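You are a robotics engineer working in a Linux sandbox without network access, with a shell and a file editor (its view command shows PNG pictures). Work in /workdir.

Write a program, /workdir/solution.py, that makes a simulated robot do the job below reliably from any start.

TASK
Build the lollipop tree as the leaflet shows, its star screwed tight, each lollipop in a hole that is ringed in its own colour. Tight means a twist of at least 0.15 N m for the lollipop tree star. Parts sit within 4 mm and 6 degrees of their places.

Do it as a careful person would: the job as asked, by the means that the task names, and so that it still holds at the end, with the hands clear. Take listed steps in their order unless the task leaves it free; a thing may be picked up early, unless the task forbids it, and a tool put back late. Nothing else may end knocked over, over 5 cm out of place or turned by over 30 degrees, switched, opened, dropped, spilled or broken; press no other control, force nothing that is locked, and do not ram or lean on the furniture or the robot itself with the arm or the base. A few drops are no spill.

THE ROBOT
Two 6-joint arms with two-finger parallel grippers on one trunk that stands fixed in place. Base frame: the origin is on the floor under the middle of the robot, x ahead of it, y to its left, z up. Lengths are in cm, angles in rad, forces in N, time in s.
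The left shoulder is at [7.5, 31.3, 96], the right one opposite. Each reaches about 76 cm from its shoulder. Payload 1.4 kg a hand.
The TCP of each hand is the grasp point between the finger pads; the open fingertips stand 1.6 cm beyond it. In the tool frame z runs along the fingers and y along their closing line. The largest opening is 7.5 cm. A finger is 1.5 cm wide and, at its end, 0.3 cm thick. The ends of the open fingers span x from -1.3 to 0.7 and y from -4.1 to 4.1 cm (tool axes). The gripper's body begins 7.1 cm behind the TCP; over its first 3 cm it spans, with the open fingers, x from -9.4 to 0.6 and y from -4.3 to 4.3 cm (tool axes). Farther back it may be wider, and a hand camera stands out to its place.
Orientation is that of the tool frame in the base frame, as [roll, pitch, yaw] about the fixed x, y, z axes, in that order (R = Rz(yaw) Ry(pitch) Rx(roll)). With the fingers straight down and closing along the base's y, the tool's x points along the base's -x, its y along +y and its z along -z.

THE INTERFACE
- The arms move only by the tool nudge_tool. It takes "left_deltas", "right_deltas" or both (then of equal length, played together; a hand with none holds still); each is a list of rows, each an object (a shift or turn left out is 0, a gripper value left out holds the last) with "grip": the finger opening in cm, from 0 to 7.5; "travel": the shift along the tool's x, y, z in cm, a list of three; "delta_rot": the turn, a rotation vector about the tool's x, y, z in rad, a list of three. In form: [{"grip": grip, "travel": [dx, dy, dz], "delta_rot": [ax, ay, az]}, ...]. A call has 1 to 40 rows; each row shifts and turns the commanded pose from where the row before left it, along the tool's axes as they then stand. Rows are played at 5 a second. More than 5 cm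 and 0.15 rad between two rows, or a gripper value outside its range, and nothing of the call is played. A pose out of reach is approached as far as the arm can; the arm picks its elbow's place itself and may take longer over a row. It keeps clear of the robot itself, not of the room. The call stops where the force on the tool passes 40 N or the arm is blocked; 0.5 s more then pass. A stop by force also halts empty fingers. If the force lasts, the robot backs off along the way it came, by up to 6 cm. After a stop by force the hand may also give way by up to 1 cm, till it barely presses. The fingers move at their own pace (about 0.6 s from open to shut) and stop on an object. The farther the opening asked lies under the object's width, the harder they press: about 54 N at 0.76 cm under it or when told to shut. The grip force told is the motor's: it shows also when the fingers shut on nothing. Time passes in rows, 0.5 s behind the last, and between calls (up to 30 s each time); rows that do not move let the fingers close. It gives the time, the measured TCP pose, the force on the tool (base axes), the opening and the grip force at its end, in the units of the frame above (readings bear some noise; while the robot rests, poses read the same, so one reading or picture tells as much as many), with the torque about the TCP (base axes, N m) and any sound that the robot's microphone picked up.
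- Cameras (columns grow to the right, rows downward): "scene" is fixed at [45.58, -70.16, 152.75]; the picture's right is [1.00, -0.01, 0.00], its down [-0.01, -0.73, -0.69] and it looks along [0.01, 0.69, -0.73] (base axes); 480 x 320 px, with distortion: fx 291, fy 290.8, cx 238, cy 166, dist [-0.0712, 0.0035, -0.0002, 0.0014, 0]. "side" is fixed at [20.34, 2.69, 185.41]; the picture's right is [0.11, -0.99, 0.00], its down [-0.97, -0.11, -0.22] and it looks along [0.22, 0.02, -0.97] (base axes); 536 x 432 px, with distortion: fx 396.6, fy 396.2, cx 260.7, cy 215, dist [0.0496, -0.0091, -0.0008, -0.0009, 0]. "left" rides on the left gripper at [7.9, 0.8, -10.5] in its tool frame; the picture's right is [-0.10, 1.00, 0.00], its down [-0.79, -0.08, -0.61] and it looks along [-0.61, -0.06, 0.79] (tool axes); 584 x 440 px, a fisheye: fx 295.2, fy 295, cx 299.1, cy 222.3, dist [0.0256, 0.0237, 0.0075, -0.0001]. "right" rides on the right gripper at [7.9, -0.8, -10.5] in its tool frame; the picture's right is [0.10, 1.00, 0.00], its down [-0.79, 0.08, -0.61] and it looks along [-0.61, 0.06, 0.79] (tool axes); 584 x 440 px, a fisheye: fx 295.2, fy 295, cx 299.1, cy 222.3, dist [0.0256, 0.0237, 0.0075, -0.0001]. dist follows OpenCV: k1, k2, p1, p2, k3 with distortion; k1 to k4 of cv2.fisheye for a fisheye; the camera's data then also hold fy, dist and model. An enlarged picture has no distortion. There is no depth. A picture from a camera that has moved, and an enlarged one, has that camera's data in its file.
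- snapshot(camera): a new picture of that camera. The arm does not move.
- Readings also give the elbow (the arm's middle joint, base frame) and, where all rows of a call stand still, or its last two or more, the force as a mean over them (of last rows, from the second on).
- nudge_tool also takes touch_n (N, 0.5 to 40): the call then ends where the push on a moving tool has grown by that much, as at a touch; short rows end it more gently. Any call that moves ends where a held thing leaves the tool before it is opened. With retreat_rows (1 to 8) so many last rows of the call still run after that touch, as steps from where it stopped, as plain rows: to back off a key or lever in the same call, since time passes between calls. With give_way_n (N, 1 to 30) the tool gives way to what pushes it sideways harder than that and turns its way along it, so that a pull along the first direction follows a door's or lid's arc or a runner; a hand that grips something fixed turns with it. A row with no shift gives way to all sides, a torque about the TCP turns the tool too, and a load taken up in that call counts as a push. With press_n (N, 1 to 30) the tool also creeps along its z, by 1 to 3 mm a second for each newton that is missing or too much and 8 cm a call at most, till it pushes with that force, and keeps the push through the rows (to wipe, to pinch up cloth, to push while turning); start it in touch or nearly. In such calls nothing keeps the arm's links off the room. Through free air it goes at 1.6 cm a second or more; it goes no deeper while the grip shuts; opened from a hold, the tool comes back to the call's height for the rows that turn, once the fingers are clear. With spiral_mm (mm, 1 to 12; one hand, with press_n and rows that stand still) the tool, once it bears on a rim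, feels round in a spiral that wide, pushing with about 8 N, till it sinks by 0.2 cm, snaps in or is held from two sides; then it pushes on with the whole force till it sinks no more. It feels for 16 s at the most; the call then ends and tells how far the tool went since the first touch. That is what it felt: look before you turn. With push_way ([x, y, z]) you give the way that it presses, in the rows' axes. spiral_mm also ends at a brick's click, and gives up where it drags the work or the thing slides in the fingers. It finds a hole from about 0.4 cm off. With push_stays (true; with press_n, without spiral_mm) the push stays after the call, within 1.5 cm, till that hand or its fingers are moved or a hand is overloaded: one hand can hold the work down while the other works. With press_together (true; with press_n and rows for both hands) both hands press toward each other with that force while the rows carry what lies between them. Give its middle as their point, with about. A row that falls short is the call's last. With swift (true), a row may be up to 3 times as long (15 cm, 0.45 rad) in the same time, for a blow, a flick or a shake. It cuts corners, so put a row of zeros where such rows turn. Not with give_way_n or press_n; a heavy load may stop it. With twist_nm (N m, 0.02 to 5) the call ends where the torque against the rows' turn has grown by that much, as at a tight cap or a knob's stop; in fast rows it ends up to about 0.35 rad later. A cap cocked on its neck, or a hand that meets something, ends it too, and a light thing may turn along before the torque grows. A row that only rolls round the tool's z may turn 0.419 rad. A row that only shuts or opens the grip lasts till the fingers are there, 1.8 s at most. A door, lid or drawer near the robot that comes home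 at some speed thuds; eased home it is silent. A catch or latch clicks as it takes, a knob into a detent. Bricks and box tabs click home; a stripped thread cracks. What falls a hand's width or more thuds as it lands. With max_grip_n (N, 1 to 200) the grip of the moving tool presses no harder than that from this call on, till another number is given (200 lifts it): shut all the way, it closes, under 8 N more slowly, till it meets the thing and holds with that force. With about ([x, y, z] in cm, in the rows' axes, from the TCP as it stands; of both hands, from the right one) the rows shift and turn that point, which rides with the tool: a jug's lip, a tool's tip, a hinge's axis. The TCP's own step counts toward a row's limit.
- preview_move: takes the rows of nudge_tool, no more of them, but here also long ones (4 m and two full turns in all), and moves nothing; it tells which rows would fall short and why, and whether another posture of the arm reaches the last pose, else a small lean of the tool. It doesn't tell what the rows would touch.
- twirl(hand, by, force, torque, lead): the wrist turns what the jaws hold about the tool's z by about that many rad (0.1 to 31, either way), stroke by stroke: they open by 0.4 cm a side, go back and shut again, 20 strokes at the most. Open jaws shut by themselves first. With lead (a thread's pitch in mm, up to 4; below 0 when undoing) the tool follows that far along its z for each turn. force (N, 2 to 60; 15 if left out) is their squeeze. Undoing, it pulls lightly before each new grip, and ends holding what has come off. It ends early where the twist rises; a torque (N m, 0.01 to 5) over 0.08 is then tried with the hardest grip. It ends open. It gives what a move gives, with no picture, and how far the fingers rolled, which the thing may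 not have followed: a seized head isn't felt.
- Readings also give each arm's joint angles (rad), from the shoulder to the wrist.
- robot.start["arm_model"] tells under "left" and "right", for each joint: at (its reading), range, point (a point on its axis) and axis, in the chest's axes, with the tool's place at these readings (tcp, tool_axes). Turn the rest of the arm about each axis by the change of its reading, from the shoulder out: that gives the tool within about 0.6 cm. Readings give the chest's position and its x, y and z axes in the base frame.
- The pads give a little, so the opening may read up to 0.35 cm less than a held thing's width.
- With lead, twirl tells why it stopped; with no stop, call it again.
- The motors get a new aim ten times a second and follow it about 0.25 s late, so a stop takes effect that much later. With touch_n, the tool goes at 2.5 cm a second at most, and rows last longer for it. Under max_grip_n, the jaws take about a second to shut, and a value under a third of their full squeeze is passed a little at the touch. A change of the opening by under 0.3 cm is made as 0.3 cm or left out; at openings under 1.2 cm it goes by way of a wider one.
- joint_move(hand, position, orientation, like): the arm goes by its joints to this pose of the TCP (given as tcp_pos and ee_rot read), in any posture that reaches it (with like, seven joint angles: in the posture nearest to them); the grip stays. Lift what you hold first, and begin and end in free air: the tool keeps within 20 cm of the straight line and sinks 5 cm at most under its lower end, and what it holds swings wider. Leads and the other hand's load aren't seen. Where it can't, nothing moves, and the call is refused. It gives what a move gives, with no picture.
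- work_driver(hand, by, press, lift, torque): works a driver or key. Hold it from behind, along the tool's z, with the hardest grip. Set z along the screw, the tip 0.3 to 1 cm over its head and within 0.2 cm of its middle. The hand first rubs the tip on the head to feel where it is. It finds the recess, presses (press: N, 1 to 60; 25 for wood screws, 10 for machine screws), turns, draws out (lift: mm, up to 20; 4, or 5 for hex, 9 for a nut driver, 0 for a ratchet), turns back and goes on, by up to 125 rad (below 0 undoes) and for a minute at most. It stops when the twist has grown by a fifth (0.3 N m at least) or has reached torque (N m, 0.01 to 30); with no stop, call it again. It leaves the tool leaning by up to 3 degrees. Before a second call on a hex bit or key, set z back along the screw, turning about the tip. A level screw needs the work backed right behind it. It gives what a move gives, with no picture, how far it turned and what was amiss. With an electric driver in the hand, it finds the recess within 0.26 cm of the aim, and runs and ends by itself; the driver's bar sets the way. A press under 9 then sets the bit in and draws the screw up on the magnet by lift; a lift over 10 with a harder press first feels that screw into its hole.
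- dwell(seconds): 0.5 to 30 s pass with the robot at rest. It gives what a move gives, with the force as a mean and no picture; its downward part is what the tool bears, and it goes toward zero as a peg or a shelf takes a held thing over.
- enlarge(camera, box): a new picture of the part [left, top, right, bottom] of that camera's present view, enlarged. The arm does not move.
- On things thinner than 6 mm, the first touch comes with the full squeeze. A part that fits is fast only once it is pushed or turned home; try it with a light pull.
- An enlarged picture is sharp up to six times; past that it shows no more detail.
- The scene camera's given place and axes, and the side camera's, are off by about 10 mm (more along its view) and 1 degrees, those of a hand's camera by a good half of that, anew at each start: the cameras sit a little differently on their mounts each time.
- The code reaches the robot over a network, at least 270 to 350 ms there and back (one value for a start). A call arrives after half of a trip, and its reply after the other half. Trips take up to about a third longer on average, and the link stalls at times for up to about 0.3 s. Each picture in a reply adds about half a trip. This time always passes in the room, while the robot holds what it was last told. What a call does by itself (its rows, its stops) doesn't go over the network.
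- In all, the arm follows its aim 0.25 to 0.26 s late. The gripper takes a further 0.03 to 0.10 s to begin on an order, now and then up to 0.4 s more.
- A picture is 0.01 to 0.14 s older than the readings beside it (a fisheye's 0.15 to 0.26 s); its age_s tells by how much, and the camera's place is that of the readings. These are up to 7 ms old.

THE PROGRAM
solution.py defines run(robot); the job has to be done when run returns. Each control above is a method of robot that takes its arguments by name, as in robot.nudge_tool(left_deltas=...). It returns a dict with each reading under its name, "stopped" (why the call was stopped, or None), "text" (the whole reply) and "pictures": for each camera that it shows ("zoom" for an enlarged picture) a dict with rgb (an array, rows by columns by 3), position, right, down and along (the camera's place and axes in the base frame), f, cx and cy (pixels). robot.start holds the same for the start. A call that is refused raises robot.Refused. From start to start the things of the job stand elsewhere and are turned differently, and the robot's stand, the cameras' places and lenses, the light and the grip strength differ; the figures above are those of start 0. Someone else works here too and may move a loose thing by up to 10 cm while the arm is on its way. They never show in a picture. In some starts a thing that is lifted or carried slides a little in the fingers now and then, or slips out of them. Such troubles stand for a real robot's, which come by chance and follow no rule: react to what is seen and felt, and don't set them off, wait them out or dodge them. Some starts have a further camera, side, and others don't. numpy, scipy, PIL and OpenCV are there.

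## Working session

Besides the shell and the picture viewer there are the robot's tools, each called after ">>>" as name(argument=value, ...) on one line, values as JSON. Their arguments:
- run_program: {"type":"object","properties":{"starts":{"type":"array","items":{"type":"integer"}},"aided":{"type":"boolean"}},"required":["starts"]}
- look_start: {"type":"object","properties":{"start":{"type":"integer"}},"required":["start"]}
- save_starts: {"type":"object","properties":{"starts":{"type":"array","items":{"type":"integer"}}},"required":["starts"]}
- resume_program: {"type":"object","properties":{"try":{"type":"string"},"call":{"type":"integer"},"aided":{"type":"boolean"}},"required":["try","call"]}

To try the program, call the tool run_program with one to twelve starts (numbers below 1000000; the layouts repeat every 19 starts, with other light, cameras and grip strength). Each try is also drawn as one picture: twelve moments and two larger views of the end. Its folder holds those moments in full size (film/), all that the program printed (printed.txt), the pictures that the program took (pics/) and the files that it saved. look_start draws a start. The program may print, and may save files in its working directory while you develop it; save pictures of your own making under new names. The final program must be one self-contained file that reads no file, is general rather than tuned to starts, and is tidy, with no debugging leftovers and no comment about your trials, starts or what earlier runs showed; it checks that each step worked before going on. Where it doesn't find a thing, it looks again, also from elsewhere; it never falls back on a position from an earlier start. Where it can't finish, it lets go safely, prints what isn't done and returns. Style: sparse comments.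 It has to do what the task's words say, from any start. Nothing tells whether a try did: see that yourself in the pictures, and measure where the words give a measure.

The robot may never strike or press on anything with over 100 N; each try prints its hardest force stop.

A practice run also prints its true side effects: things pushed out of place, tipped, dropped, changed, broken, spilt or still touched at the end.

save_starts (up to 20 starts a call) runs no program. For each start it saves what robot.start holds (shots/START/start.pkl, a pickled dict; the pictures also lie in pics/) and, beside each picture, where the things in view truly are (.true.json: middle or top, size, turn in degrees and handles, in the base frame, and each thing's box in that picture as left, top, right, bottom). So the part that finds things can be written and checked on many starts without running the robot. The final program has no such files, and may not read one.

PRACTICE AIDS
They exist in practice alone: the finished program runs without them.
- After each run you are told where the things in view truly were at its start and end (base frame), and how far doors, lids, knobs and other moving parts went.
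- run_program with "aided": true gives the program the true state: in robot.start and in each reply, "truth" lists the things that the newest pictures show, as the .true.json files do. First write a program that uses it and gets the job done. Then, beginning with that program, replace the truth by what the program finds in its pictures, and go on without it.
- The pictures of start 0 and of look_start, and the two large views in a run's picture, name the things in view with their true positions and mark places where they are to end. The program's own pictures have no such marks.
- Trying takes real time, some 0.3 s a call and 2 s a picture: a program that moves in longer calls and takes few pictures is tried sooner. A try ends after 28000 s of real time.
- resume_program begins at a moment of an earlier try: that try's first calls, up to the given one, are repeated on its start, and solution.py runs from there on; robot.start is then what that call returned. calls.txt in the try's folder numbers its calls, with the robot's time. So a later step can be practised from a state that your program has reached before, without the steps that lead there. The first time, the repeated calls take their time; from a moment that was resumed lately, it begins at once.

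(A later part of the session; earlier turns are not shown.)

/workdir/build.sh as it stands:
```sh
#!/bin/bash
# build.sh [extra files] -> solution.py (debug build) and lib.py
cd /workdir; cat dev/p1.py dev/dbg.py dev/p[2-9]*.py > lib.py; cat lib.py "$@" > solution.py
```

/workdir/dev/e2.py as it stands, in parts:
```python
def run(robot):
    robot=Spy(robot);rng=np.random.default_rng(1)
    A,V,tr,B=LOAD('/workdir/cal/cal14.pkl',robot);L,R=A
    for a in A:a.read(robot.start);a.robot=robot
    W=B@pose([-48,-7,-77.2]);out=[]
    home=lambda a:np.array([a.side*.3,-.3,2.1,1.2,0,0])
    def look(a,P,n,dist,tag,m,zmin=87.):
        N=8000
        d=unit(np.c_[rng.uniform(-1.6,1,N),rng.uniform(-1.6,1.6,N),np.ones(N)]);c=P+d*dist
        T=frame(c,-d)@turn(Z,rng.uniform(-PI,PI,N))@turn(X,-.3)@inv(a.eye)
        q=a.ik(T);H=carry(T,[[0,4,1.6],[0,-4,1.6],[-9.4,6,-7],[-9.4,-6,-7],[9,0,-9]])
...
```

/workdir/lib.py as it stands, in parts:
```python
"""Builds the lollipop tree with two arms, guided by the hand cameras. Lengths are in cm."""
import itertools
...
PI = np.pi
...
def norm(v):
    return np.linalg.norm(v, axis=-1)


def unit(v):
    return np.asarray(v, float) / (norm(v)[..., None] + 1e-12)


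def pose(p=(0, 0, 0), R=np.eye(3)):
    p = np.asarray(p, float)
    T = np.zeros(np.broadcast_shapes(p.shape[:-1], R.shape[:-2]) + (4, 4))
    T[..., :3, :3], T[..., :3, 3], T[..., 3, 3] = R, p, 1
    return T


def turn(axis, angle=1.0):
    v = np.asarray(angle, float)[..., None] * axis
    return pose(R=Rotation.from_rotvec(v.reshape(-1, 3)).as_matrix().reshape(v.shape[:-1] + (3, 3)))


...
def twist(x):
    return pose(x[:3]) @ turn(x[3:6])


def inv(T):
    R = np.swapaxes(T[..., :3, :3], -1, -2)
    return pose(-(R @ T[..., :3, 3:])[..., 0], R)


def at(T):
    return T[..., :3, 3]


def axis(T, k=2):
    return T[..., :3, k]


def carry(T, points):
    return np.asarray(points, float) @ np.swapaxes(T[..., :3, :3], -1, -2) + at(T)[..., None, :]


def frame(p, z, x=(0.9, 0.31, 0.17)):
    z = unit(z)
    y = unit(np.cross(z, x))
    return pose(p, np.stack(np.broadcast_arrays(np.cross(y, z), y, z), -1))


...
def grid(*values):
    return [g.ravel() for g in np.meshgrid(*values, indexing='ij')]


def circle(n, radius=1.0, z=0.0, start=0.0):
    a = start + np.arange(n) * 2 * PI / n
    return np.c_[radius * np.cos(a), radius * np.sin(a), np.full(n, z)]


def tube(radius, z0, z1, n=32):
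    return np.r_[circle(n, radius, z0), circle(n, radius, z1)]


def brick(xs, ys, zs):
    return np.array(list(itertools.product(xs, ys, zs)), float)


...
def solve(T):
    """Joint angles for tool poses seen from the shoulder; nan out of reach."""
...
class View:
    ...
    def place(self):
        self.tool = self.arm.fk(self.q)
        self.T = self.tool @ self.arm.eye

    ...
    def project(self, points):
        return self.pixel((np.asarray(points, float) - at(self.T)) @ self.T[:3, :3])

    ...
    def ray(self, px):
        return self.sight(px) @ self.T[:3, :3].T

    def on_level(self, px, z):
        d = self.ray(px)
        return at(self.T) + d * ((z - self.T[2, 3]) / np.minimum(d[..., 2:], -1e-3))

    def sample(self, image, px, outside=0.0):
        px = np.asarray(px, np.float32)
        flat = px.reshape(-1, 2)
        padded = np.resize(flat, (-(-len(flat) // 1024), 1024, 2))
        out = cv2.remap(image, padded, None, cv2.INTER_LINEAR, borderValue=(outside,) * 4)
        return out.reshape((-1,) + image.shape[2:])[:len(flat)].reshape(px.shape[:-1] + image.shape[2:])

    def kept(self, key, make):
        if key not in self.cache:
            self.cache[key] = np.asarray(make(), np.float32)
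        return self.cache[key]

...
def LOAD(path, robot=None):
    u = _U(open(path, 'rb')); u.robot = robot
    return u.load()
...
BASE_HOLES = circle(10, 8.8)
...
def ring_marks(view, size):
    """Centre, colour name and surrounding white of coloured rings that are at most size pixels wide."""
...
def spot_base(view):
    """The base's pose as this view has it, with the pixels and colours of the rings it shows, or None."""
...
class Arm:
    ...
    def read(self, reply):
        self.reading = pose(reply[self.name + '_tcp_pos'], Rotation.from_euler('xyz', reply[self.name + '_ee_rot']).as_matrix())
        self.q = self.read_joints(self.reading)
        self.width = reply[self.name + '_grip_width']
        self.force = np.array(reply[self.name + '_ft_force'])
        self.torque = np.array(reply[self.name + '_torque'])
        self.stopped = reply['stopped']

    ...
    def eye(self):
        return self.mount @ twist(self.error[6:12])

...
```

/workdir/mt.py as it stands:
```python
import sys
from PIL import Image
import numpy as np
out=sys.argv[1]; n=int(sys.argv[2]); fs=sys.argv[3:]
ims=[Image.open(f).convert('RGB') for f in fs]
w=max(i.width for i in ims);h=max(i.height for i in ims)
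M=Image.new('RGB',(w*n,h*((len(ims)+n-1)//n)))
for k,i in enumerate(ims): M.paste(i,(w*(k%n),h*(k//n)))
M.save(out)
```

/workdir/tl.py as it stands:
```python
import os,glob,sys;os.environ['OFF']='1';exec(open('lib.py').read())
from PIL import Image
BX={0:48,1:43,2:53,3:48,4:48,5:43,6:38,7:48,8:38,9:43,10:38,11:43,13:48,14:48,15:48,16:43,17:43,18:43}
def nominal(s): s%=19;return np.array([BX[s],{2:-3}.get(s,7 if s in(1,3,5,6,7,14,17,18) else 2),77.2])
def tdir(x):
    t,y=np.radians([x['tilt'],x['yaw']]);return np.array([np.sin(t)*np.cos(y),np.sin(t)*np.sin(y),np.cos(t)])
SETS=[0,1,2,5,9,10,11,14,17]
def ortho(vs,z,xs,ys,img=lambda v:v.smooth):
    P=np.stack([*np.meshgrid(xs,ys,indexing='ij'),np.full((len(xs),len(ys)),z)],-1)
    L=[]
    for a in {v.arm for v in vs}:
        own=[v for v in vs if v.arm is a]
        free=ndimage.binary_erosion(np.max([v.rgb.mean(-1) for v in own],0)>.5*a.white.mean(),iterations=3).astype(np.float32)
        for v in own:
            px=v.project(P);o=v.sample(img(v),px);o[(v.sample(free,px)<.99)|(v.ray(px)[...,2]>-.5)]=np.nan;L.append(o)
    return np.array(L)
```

View /workdir/a.png

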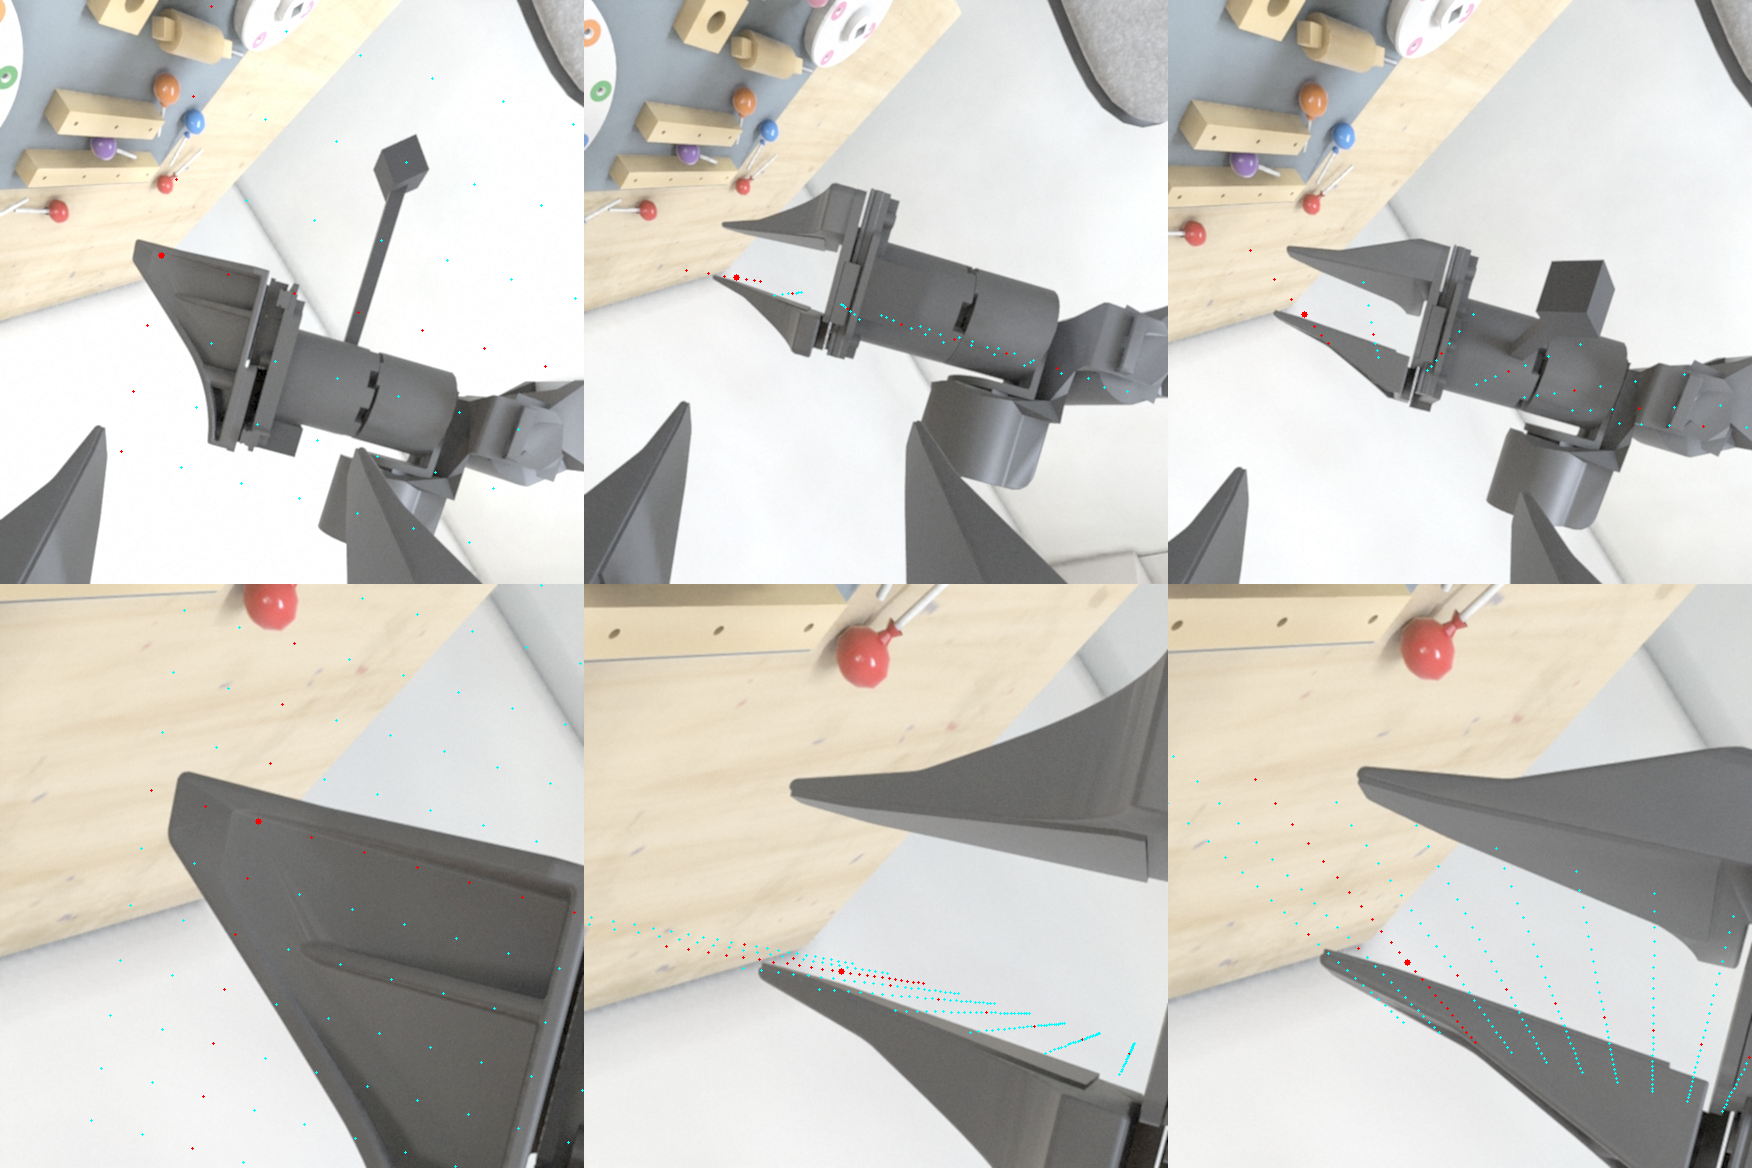

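```bash
cd /workdir
cat > dev/p2b.py <<'E'


# ---------------------------------------------------------------- the parts' shapes

def plate(corners, half):
    return np.array([[x, y, z] for x, z in corners for y in (-half, half)])


def square(side, z0, z1):
    return brick([-side / 2, side / 2], [-side / 2, side / 2], [z0, z1])


def star_pieces(middle=3.5, reach=2.4, notch=1.1, half=0.5):
    rim = [(r * np.sin(k * PI / 5), middle + r * np.cos(k * PI / 5)) for k in range(10) for r in [notch if k % 2 else reach]]
    return [plate([rim[k - 1], rim[k], rim[k + 1], (0, middle)], half) for k in range(0, 10, 2)]


BALL, STICK, NECK, TIP = 1.3, 0.21, 2.1, 7.5
PEG, SQUARE, BODY, SHAFT, ROD = 1.6, 1.4, 8.0, 11.0, 14.4
DISC, HUB, BEAD = 1.5, 3.1, 2.6
GLOBE = np.vstack([circle(20, np.cos(a), np.sin(a), a) for a in np.linspace(-1.45, 1.45, 13)])
SHAPES = {
    'lollipop': [(None, 1.28 * GLOBE), ('', tube(0.38, -NECK, -1.2, 12)), ('white', tube(STICK, -TIP, -NECK, 12))],
    'trunk': [('wood', square(SQUARE, -PEG, 0)), ('wood', tube(1.5, 0, BODY)), ('wood', square(SQUARE, BODY, SHAFT)),
              ('steel', tube(0.3, SHAFT, ROD, 12))],
    'tier': [('white', tube(6, 0, DISC, 64)), ('white', tube(1.6, DISC, HUB))],
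    'bead': [('teal', tube(1.4, 0, BEAD))],
    'star': [('yellow', tube(1.3, 0, 1.5))] + [('yellow', p) for p in star_pieces()],
}


def silhouette(view, pieces, T):
    """Points on a shape's outline in its own frame, the outward direction there in the picture, and their pieces."""
    M = inv(frame(at(view.T), at(T) - at(view.T))) @ T
    flatten = lambda points: (lambda c: c[:, :2] / c[:, 2:] * M[2, 3])(carry(M, points))
    loops = []
    for _, points in pieces:
        order = cv2.convexHull(flatten(points).astype(np.float32), returnPoints=False)[:, 0]
        loops.append(points[np.r_[order, order[0]]])
    rims = [flatten(loop) for loop in loops]
    found = []
    for k, (loop, rim) in enumerate(zip(loops, rims)):
        way = np.r_[0, np.cumsum(norm(np.diff(rim, axis=0)))]
        marks = np.arange(0.05, way[-1] - 0.05, max(0.15, way[-1] / 100))
        here, ahead = (np.stack([np.interp(s, way, c) for c in loop.T], 1) for s in (marks, marks + 0.01))
        free = np.full(len(here), pieces[k][0] != '')
        for other in rims[:k] + rims[k + 1:]:
            out = unit(np.diff(other, axis=0)) @ [[0, -1], [1, 0]]
            free &= ((flatten(here)[:, None] - other[:-1]) * out).sum(-1).max(1) > 0.06
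        found.append((here[free], ahead[free], np.full(free.sum(), k)))
    here, ahead, piece = map(np.concatenate, zip(*found))
    return here, unit(view.project(carry(T, ahead)) - view.project(carry(T, here))) @ [[0, -1], [1, 0]], piece


def edges(view, pieces, T, reach):
    """For each outline point that can be seen, the nearest fitting edge within reach cm and how sure it is."""
    points, normal, piece = silhouette(view, pieces, T)
    px = view.project(carry(T, points))
    scale = view.f[0] / norm(carry(T, points) - at(view.T))
    half = int(np.clip(2 * reach * np.median(scale), 4, 80))
    steps = np.arange(-half - 4, half + 5) / 2
    line = px[:, None] + normal[:, None] * steps[:, None]
    rgb, tone = view.sample(view.smooth, line, 1.0), view.sample(view.tone, line, -9.0)
    odd = np.zeros(tone.shape[:2])
    for k in set(piece):
        odd[piece == k] = unlike(tone[piece == k], pieces[k][0])
    slope = norm(rgb[:, 6:-2] - rgb[:, 2:-6]) / (norm(rgb).mean(1, keepdims=True) + 40)
    inner, outer = odd[:, :-8], odd[:, 8:]
    dark = (tone[..., 2] < -1.4) & (norm(tone[..., :2]) < 0.3) | (tone[..., 2] < -4)
    peak = slope >= ndimage.maximum_filter1d(slope, 3, axis=1)
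    peak[:, [0, -1]] = False
    fits = peak * np.tanh(slope / 0.12) * np.exp(-(inner / 3) ** 4) * np.clip(0.35 + (outer - inner) / 2, 0, 1) * ~dark[:, 8:]
    row, best = np.arange(len(px)), np.argmax(fits * np.exp(-0.5 * (steps[4:-4] * 2 / half) ** 2), 1).clip(1, 2 * half - 1)
    a, b, c = (slope[row, best + k] for k in (-1, 0, 1))
    shift = steps[4:-4][best] + np.clip((a - c) / (4 * (a - 2 * b + c) - 1e-9), -0.25, 0.25)
    shown = ~dark[:, half] & ~dark[:, half + 8] | (fits[row, best] > 0.3)
    return [v[shown] for v in (points, normal / scale[:, None], px + normal * shift[:, None], fits[row, best])]


def fit(views, pieces, T, spread, reaches=(0.7, 0.35, 0.15, 0.1)):
    """The pose near T whose outline suits the views, and the share of the outline that lies on edges.

    spread is the doubt about T along and about its own axes."""
    start, spread = T, np.broadcast_to(spread, (2, 3)).ravel() if np.ndim(spread) > 1 else np.asarray(spread, float)
    x = np.zeros(6 + 2 * len(views))
    sway = np.r_[spread, np.full(2 * len(views), 0.04)]
    for reach in reaches:
        sets = [edges(view, pieces, T, reach) for view in views]
        sure = np.concatenate([s[3] for s in sets])
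        if not len(sure):
            return T, 0.0

        def miss(x):
            M = start @ twist(x)
            return np.concatenate([((v.project(carry(M, p)) - px) * n).sum(1) + unit(n) @ x[6 + 2 * k:8 + 2 * k]
                                   for k, (v, (p, n, px, _)) in enumerate(zip(views, sets))])

        r = miss(x)
        J = np.stack([(miss(x + d) - r) / 1e-4 for d in np.eye(len(x)) * 1e-4], 1)
        step = np.zeros(len(x))
        for width in (reach, reach / 2, reach / 3, reach / 4):
            weight = sure / (1 + ((r + J @ step) / width) ** 2) ** 2 / (0.05 + reach / 3) ** 2
            step = -np.linalg.solve(J.T * weight @ J + np.diag(sway ** -2), J.T * weight @ r + x / sway ** 2)
        x += step
        T = start @ twist(x)
    return T, float(np.sum((sure > 0.25) & (np.abs(r + J @ step) < 0.08)) / (len(sure) + 5))
E
cat > dev/p2a.py <<'E'


# ---------------------------------------------------------------- colours

TONES = {'red': (1.05, -0.4, -1.0), 'orange': (1.2, 0.04, -0.55), 'green': (-0.03, 0.63, -0.8), 'blue': (-1.06, 0.03, -0.65),
         'purple': (-0.3, -0.46, -0.75), 'pink': (0.27, -0.39, -0.3), 'teal': (-0.84, 0.41, -0.65), 'yellow': (1.27, 0.48, -0.4),
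         'wood': (0.6, 0.12, -0.5), 'table': (0.4, 0.08, -0.35), 'white': (0.001, 0, -0.1), 'mat': (-0.16, 0.02, -0.65),
         'steel': (0.02, 0, -0.7), 'dark': (0.001, 0, -1.7), 'brown': (1.4, 0.3, -1.4)}


def unlike(tone, colour):
    """How far tones are from a colour, in steps of its usual spread."""
    u, v, light = TONES[colour]
    full = np.hypot(u, v)
    along, across = (tone[..., 0] * u + tone[..., 1] * v) / full, (tone[..., 1] * u - tone[..., 0] * v) / full
    return np.sqrt(((along - full) / (0.08 + 0.17 * full)) ** 2 + (across / (0.06 + 0.06 * full)) ** 2 + ((tone[..., 2] - light) / 0.4) ** 2)


def painted(view, colour):
    """1 where the picture has this colour."""
    def nearest():
        odd = np.stack([unlike(view.tone, name) for name in TONES])
        return np.where(odd.min(0) < 3.5, odd.argmin(0), -1)

    return view.kept(colour, lambda: view.kept('nearest', nearest) == list(TONES).index(colour))
E
./build.sh; cat >> tl.py <<'E'
def draw(v,pieces,T,im=None,reach=.1,s=1):
    if im is None: im=cv2.resize(v.rgb,None,fx=s,fy=s)
    p,n,px,w=edges(v,pieces,T,reach)
    for a,b in zip(v.project(carry(T,p)),w):
        cv2.circle(im,tuple(int(round((c+.5)*s-.5)) for c in a),1,(0,255,0) if b>.25 else (255,0,0),-1)
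    return im
def mont(ims,n,name='a.png',size=None):
    if size: ims=[cv2.resize(i,size,interpolation=cv2.INTER_AREA) for i in ims]
    ims=list(ims)+[np.zeros_like(ims[0])]*(-len(ims)%n)
    Image.fromarray(np.vstack([np.hstack(ims[k:k+n]) for k in range(0,len(ims),n)])).save(name)
def tri(vs,pxs):
    D=[v.ray(np.array(p,float)) for v,p in zip(vs,pxs)];M=[np.eye(3)-np.outer(d,d) for d in D]
    return np.linalg.solve(sum(M),sum(m@at(v.T) for m,v in zip(M,vs)))
E
cat > t.py <<'E'
exec(open('tl.py').read())
A,G=LOAD('runs/013_start14/G.pkl');_,_,tr,B=LOAD('cal/cal14.pkl');W=B@pose([-48,-7,-77.2])
vs=lambda t:[g[1] for g in G if g[0]==t]
k=584/440
def measure(name,views,make,p0,T,spread):
    p=np.array(p0,float)
    T,qual=fit(views,make(p),T,spread,(1.2,.7,.35,.15,.1))
    for it in range(4):
        # linearise in the shape: the same vertices, moved
        sets=[edges(v,make(p),T,.2 if it<2 else .1) for v in views]
        def miss(x):
            out=[]
            for j,(v,(pt,n,px,w)) in enumerate(zip(views,sets)):
                M=T@twist(x[:6]);h,nn,pc=silhouette(v,make(p+x[6:6+len(p)]),M);q=v.project(carry(M,h))
                i=(norm(px[:,None]-q)+30*(1-unit(n)@nn.T)).argmin(1)
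                out.append((((q[i]-px)*nn[i]).sum(1)*norm(n)+unit(n)@x[6+len(p)+2*j:][:2])*np.sqrt(w))
            return np.concatenate(out+[x[6+len(p):]*.8,x[:6+len(p)]*.02])
        x=least_squares(miss,np.zeros(6+len(p)+2*len(views))+1e-3,loss='cauchy',f_scale=.03,diff_step=None,max_nfev=12).x
        T=T@twist(x[:6]);p+=x[6:6+len(p)]
    print(name,p,'at',at(inv(W)@T),axis(T),qual,fit(views,make(p),T,spread)[1],x[6+len(p):])
    return [draw(v,make(p),T) for v in views[1:3]]
ims=[];S=[.5]*3+[.3]*3
v=vs('trunk');a=tri(v[1:3],[np.array([256,60])*k,np.array([490-440,214])*k]);b=tri(v[1:3],[np.array([221,362])*k,np.array([828-440,262])*k])
best=max((frame(a+unit(b-a)*1.6,b-a,Z)@turn(Z,r) for r in(0,.4,.8,1.2)),key=lambda T:fit(v,SHAPES['trunk'],T,S)[1])
ims+=measure('trunk peg,sq,r,body,shaft,sq2,rod,rr',v,lambda p:[('wood',square(p[1],-p[0],0)),('wood',tube(p[2],0,p[3])),('wood',square(p[5],p[3],p[4])),('steel',tube(p[7],p[4],p[6],12))],[1.6,1.4,1.5,8,11,1.4,14.4,.3],best,S)
ims+=measure('bead',vs('bead'),lambda p:[('teal',tube(p[0],0,p[1]))],[1.4,2.6],W@pose([38,-11,74.9]),S)
v=vs('star');a=tri(v[1:3],[np.array([1564-1320,1039-880])*k,np.array([134,1518-1320])*k]);b=tri([v[0],v[1]],[np.array([1113-880,985-880])*k,np.array([1581-1320,1190-880])*k])
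best=max((frame(a,b-a,Z)@turn(Z,r) for r in(1.2,1.57,1.9)),key=lambda T:fit(v,SHAPES['star'],T,S)[1])
ims+=measure('star r,h,mid,reach,notch,half',v,lambda p:[('yellow',tube(p[0],0,p[1]))]+[('yellow',q) for q in star_pieces(*p[2:])],[1.3,1.5,3.5,2.4,1.1,.5],best,S)
v=vs('lolly');x=[x for x in tr if abs(x['centre'][0]-47.6)<.1][0];T=W@frame(x['centre']+3.1*tdir(x),tdir(x))
ims+=measure('lolly',v,lambda p:[('orange',p[0]*GLOBE),('',tube(.38,-2.1,-1.2,12)),('white',tube(p[1],-p[2],-2.1,12))],[1.28,.21,7.5],T,S)
mont(ims,4,size=(440,440))
E
time python t.py
```

```text
trunk peg,sq,r,body,shaft,sq2,rod,rr [ 1.56  1.34  1.49  7.67 10.66  1.34 14.25  0.28] at [38.95 31.61 76.56] [-0.04  1.   -0.02] 0.6 0.6801470588235294 [-0.03  0.1  -0.08 -0.16  0.02  0.   -0.01 -0.  ]
bead [1.4  2.56] at [ 37.2  -10.88  74.98] [ 0.   -0.01  1.  ] 0.9417040358744395 0.905829596412556 [-0.01  0.   -0.    0.01  0.   -0.07]
star r,h,mid,reach,notch,half [1.41 1.18 3.24 2.26 1.08 0.56] at [ 40.56 -34.45  76.28] [ 0.23  0.95 -0.2 ] 0.5224489795918368 0.7130620985010707 [ 0.01  0.02  0.05  0.02  0.07  0.   -0.   -0.03]
lolly [1.33 0.18 7.38] at [49.08 36.59 76.62] [ 0.65 -0.76 -0.08] 0.04945054945054945 0.0918918918918919 [ 0.02 -0.01  0.02 -0.   -0.01 -0.  ]
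real	1m7.215s
user	1m14.757s
sys	0m0.679s
```

View /workdir/a.png

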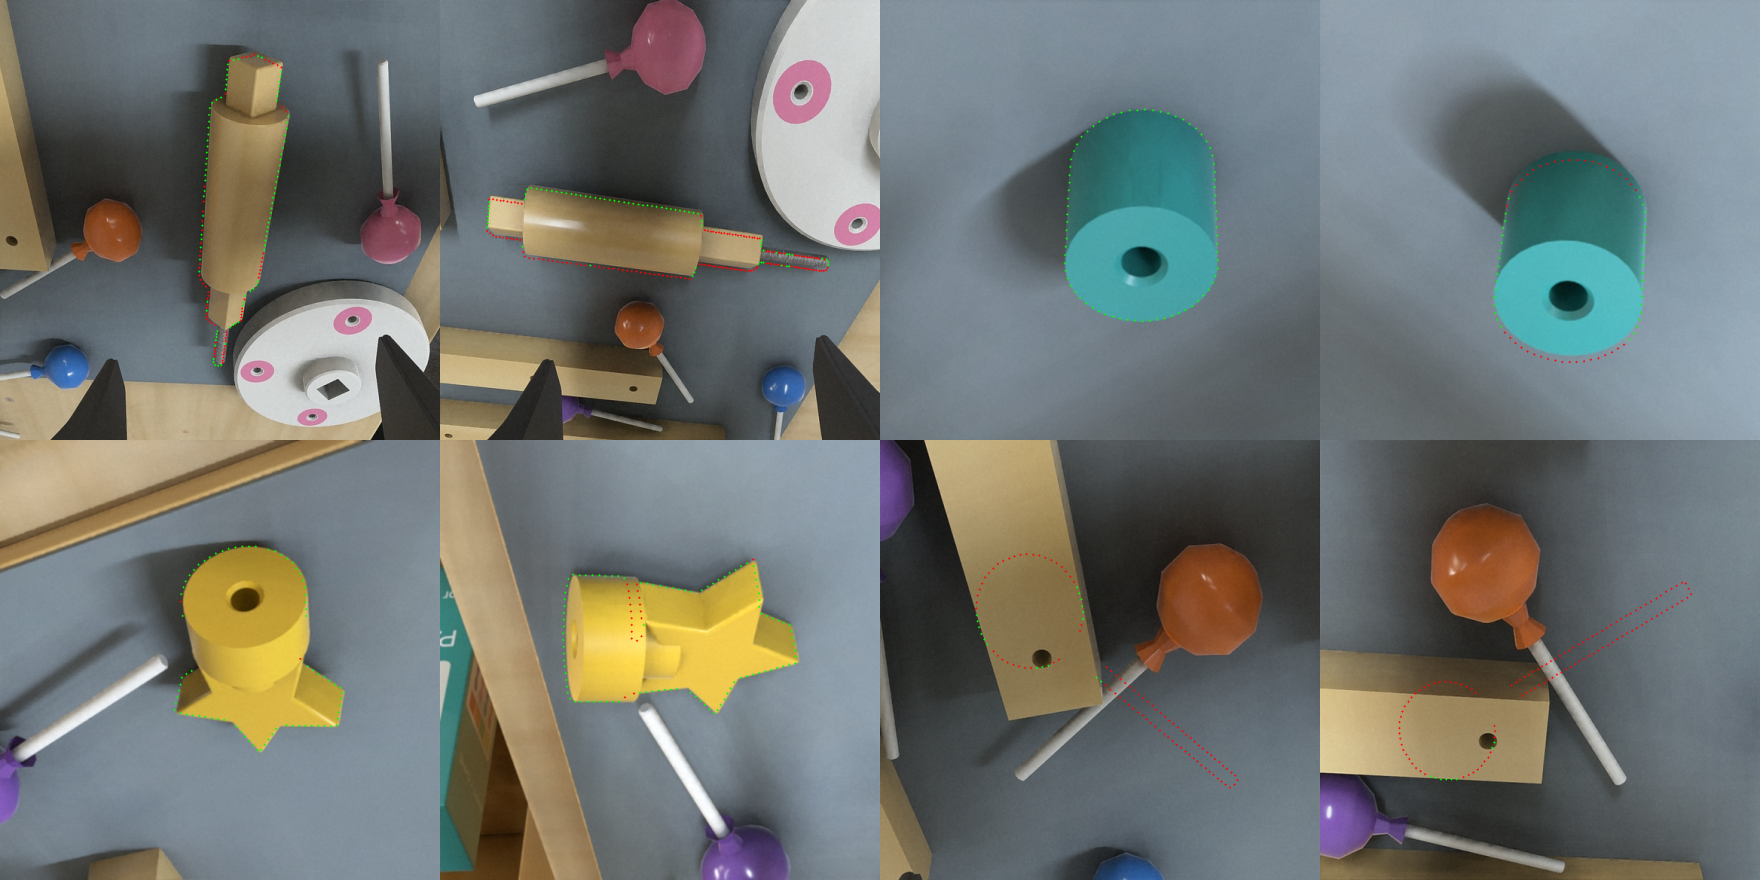

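```bash
cd /workdir; cat > t.py <<'E'
src=open('t.py').read() if 0 else None
exec(open('tl.py').read())
H0=BASE_HOLES.copy()
for s in (0,5,9,14,17):
    A,V,tr,T=LOAD(f'cal/cal{s}.pkl');vs=[v for t,v in V if t=='cal']
    sp=[(v,spot_base(v)) for v in vs];S=[]
    for v,q in sp:
        if q:
            px=np.array([m[0] for m in q[1].values()]);S.append((v,norm(px[:,None]-v.project(carry(T,H0))).argmin(1),px))
    prior=np.r_[[0.03] * 6, [0.7] * 3, [0.01] * 3, [0.25] * 3]
    def miss(x):
        for k,a in enumerate(A): a.error=x[5+15*k:20+15*k]*prior
        o=[]
        for v,h,px in S: v.place();o.append((v.project(carry(pose(x[:3])@turn(Z,x[3]),H0[h]*x[4]/8.8))-px).ravel())
        return np.concatenate(o+[x[5:]])
    r=least_squares(miss,np.r_[at(T),np.arctan2(T[1,0],T[0,0]),8.8,A[0].error/prior,A[1].error/prior]);print(s,r.x[:5],r.fun[:-30].std())
A,G=LOAD('runs/013_start14/G.pkl');_,_,tr,B=LOAD('cal/cal14.pkl');W=B@pose([-48.7,-7,-77.2])
vs=lambda t:[g[1] for g in G if g[0]==t];k=584/440
v=vs('tier');M=[[m[0] for m in ring_marks(x,131) if min(m[1],key=m[1].get)=='pink' and m[2].min()>100] for x in v]
P=[x.on_level(np.array(m),76.4+B[2,3]-77.2) for x,m in zip(v,M)];print([len(p) for p in P])
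R=np.array([tri(v,[m[norm(p-p0).argmin()] for m,p in zip(M,P)]) for p0 in P[1]]);c=R.mean(0);print(carry(inv(W),R),norm(R-c))
hub=tri(v[1:],[np.array([1096-880,264])*k,np.array([1545-1320,258])*k]);print('hub top',carry(inv(W),[hub]))
for x,pts in((v[2],[[1541-1320,232],[1575-1320,254],[1549-1320,284],[1514-1320,262],[1495-1320,253],[1594-1320,255]]),):
    p=x.on_level(np.array(pts)*k,hub[2]);print('square',norm(p[:4]-np.roll(p[:4],1,0)),'hub',norm(p[4]-p[5]),np.degrees(np.arctan2(*(p[0]-p[2])[1::-1])),np.degrees(np.arctan2(*(R-c).T[1::-1])))
x=vs('square')[0];p=x.on_level(np.array([[1082-880,624-440],[1161-880,649-440],[1137-880,732-440],[1057-880,707-440]])*k,B[2,3]);print('base sq',norm(p-np.roll(p,1,0)),carry(inv(B),p))
x=vs('ring')[1];p=x.on_level(np.array([[623,683],[741,679],[659,683],[705,681],[666,677],[696,676],[690,609],[684,596]])*k-440*k,B[2,3]);print('ring',norm(p[0]-p[1]),norm(p[2]-p[3]),norm(p[4]-p[5]),norm(carry(inv(B),p)))
v=vs('lolly');a=tri(v[1:],[np.array([1209-880,600-440])*k,np.array([1485-1320,563-440])*k]);b=tri(v[1:],[np.array([1020-880,775-440])*k,np.array([1620-1320,780-440])*k]);print(norm(a-b),carry(inv(W),[a,b]))
for r,t in((.19,7.5),(.21,7.5),(.23,7.5),(.21,7.3),(.21,7.7)):
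  for R_ in(1.26,1.3):
    print(r,t,R_,fit(v,[('orange',R_*GLOBE),('',tube(.38,-2.1,-1.2,12)),('white',tube(r,-t,-2.1,12))],frame(a,a-b),[.3]*3+[.1]*3)[1])
E
time python t.py
```

```text
0 [48.76  3.27 77.19  0.02  8.81] 0.45101971383254463
5 [43.05  9.06 76.82  0.05  8.73] 0.5361024019330592
9 [42.82  1.41 76.95 -0.02  8.82] 0.3831198061889596
14 [47.05  8.05 77.59  0.02  8.7 ] 0.6003384384048693
17 [43.65  6.68 76.91 -0.    8.57] 0.4951547408582753
[4, 4, 4]
[[32.66 50.78 76.73]
 [28.08 46.23 76.8 ]
 [37.2  46.19 76.75]
 [32.62 41.64 76.83]] [4.57 4.56 4.56 4.57]
hub top [[32.77 46.21 77.82]]
square [1.44 1.41 1.47 1.49] hub 3.2789671703937255 -179.4474123531087 [  91.87 -178.15    1.9   -88.11]
base sq [1.47 1.45 1.47 1.49] [[ 0.68  0.54  0.  ]
 [ 0.68 -0.91  0.  ]
 [-0.79 -0.93  0.  ]
 [-0.79  0.57  0.  ]]
ring 2.081375288223077 0.8119747529663542 0.526864041128545 [ 8.96  8.4   8.71  8.5   8.81  8.67 10.19 10.49]
7.376483574875046 [[45.34 37.44 76.07]
 [51.35 41.71 76.08]]
0.19 7.5 1.26 0.45821325648414984
0.19 7.5 1.3 0.5
0.21 7.5 1.26 0.48424068767908307
0.21 7.5 1.3 0.5402298850574713
0.23 7.5 1.26 0.5
0.23 7.5 1.3 0.5488505747126436
0.21 7.3 1.26 0.4239766081871345
0.21 7.3 1.3 0.4940828402366864
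0.21 7.7 1.26 0.4410112359550562
0.21 7.7 1.3 0.49014084507042255
real	0m28.001s
user	0m27.131s
sys	0m2.961s
```

```bash
cd /workdir; cat > t.py <<'E'
exec(open('tl.py').read())
ims=[]
pal=np.array([(255,0,0),(255,120,0),(0,200,0),(0,0,255),(130,0,200),(255,130,200),(0,200,200),(255,255,0),(190,130,30),(230,210,170),(255,255,255),(90,110,140),(150,150,150),(30,30,30),(90,40,0),(0,60,0)],np.uint8)
for s,k in((5,0),(5,2),(9,1),(1,2),(14,6),(2,7)):
    A,V,tr,T=LOAD(f'cal/cal{s}.pkl');v=[v for t,v in V if t=='far'][k]
    t0=time.time();painted(v,'red');print(time.time()-t0)
    ims+=[v.rgb[:300],pal[v.cache['nearest'].astype(int)][:300],(np.clip((v.tone[:300,:,:1]-.2)/.6,0,1)*[255,255,255]).astype(np.uint8)]
mont(ims,3)
E
python t.py
```

```text
0.636014461517334
0.1800847053527832
0.2768979072570801
0.2781209945678711
0.2021949291229248
0.17679071426391602
```

View /workdir/a.png

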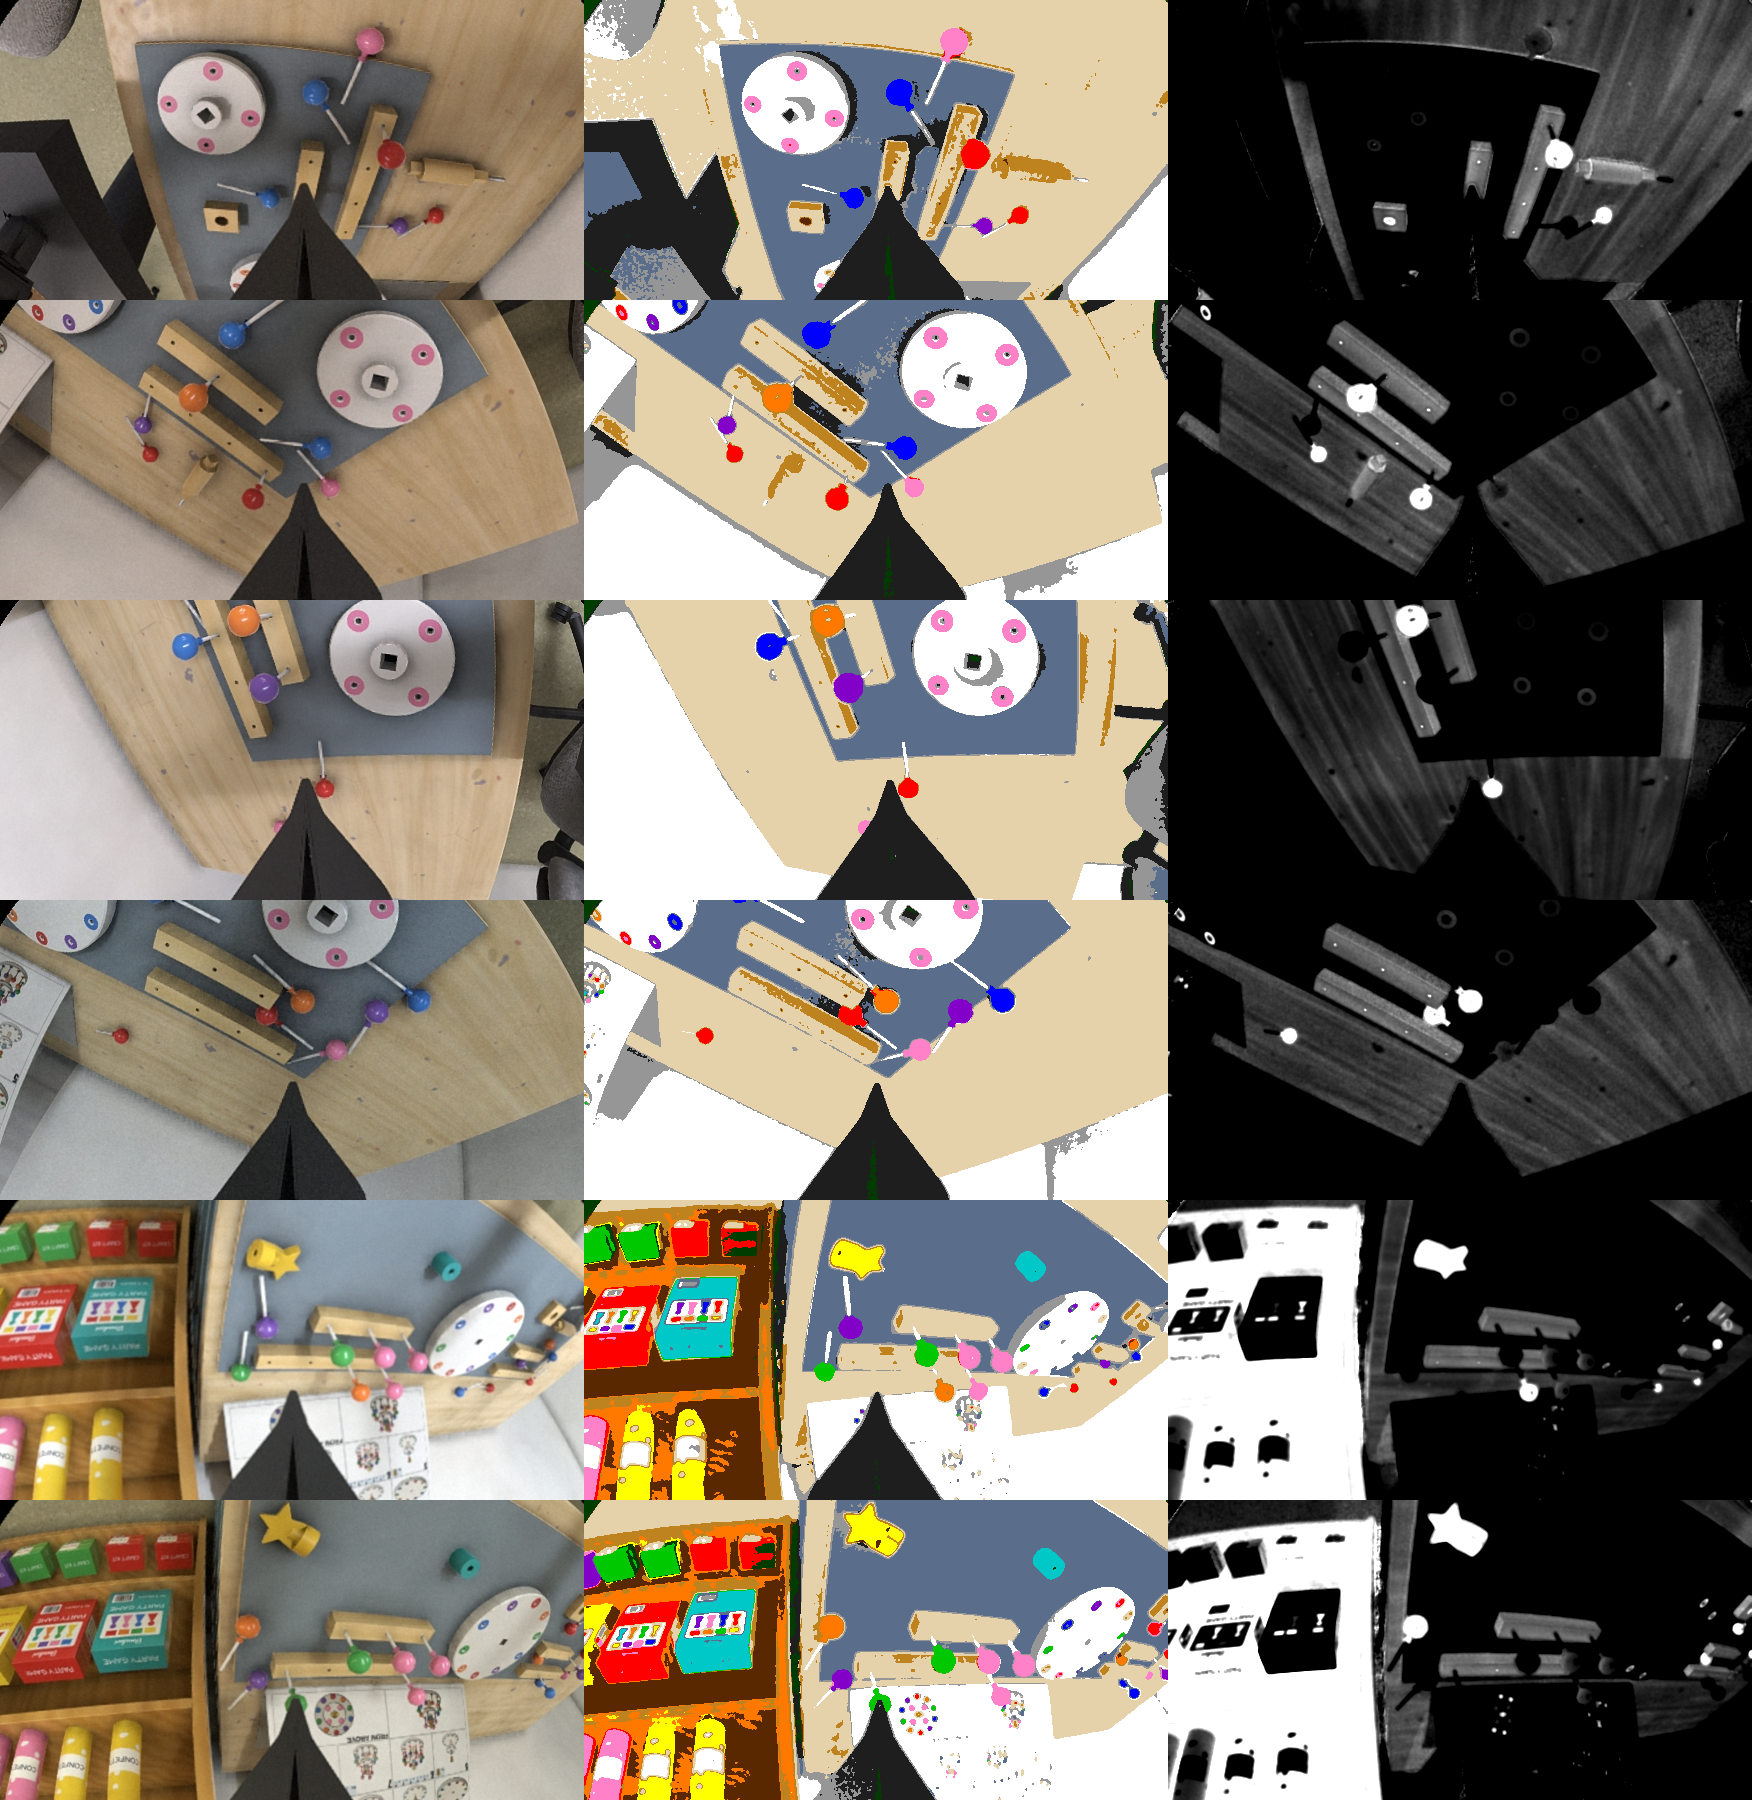

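```bash
cd /workdir; cat > t.py <<'E'
exec(open('tl.py').read())
import warnings;warnings.simplefilter('ignore')
ims=[]
for s in (2,9,14):
    A,V,tr,T=LOAD(f'cal/cal{s}.pkl');vs=[v for t,v in V if t!='tips']
    best=[]
    for x0 in np.arange(10,18,.5):
        for sl in range(30,80,5):
            u,y=grid(np.arange(1,12,.3),np.arange(-34,0,.3));a=np.radians(sl)
            P=carry(T,np.c_[x0+u*np.cos(a),y,-3.2+u*np.sin(a)])
            L=np.array([v.sample(v.tone,v.project(P),-9)[:,2] for v in vs if v.arm is A[1]]);L[L<-1.2]=np.nan
            L-=np.nanmedian(L,1)[:,None];best.append((np.nanmean(np.nanstd(L,0)),x0,sl))
    print(s,np.array(sorted(best)[:3]).tolist())
    for z in(86,89,92):
        L=ortho(vs,z+T[2,3]-77.2,np.arange(80,0,-.4),np.arange(70,-75,-.4),lambda v:v.smooth/v.arm.white*220)
        im=np.nan_to_num(np.nanmedian(L,0)).clip(0,255).astype(np.uint8);im[(80-20)*10//4,::3]=(255,0,0);im[(80-10)*10//4,::3]=(255,0,0);im[int((80-T[0,3])*2.5),::3]=(0,255,0);ims.append(im)
mont(ims,3,size=(580,320))
E
python t.py; python mt.py b.png 2 shots/2/pics/*_scene.png shots/9/pics/*_scene.png shots/2/pics/*_side.png shots/9/pics/*_side.png
```

```text
2 [[0.17528104782104492, 15.5, 65.0], [0.17593100666999817, 15.0, 60.0], [0.17764560878276825, 16.0, 65.0]]
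9 [[0.2686547636985779, 17.5, 70.0], [0.26916855573654175, 16.0, 65.0], [0.2691686153411865, 16.5, 70.0]]
14 [[0.18181125819683075, 17.5, 50.0], [0.18290022015571594, 17.5, 55.0], [0.18461334705352783, 17.0, 50.0]]
```

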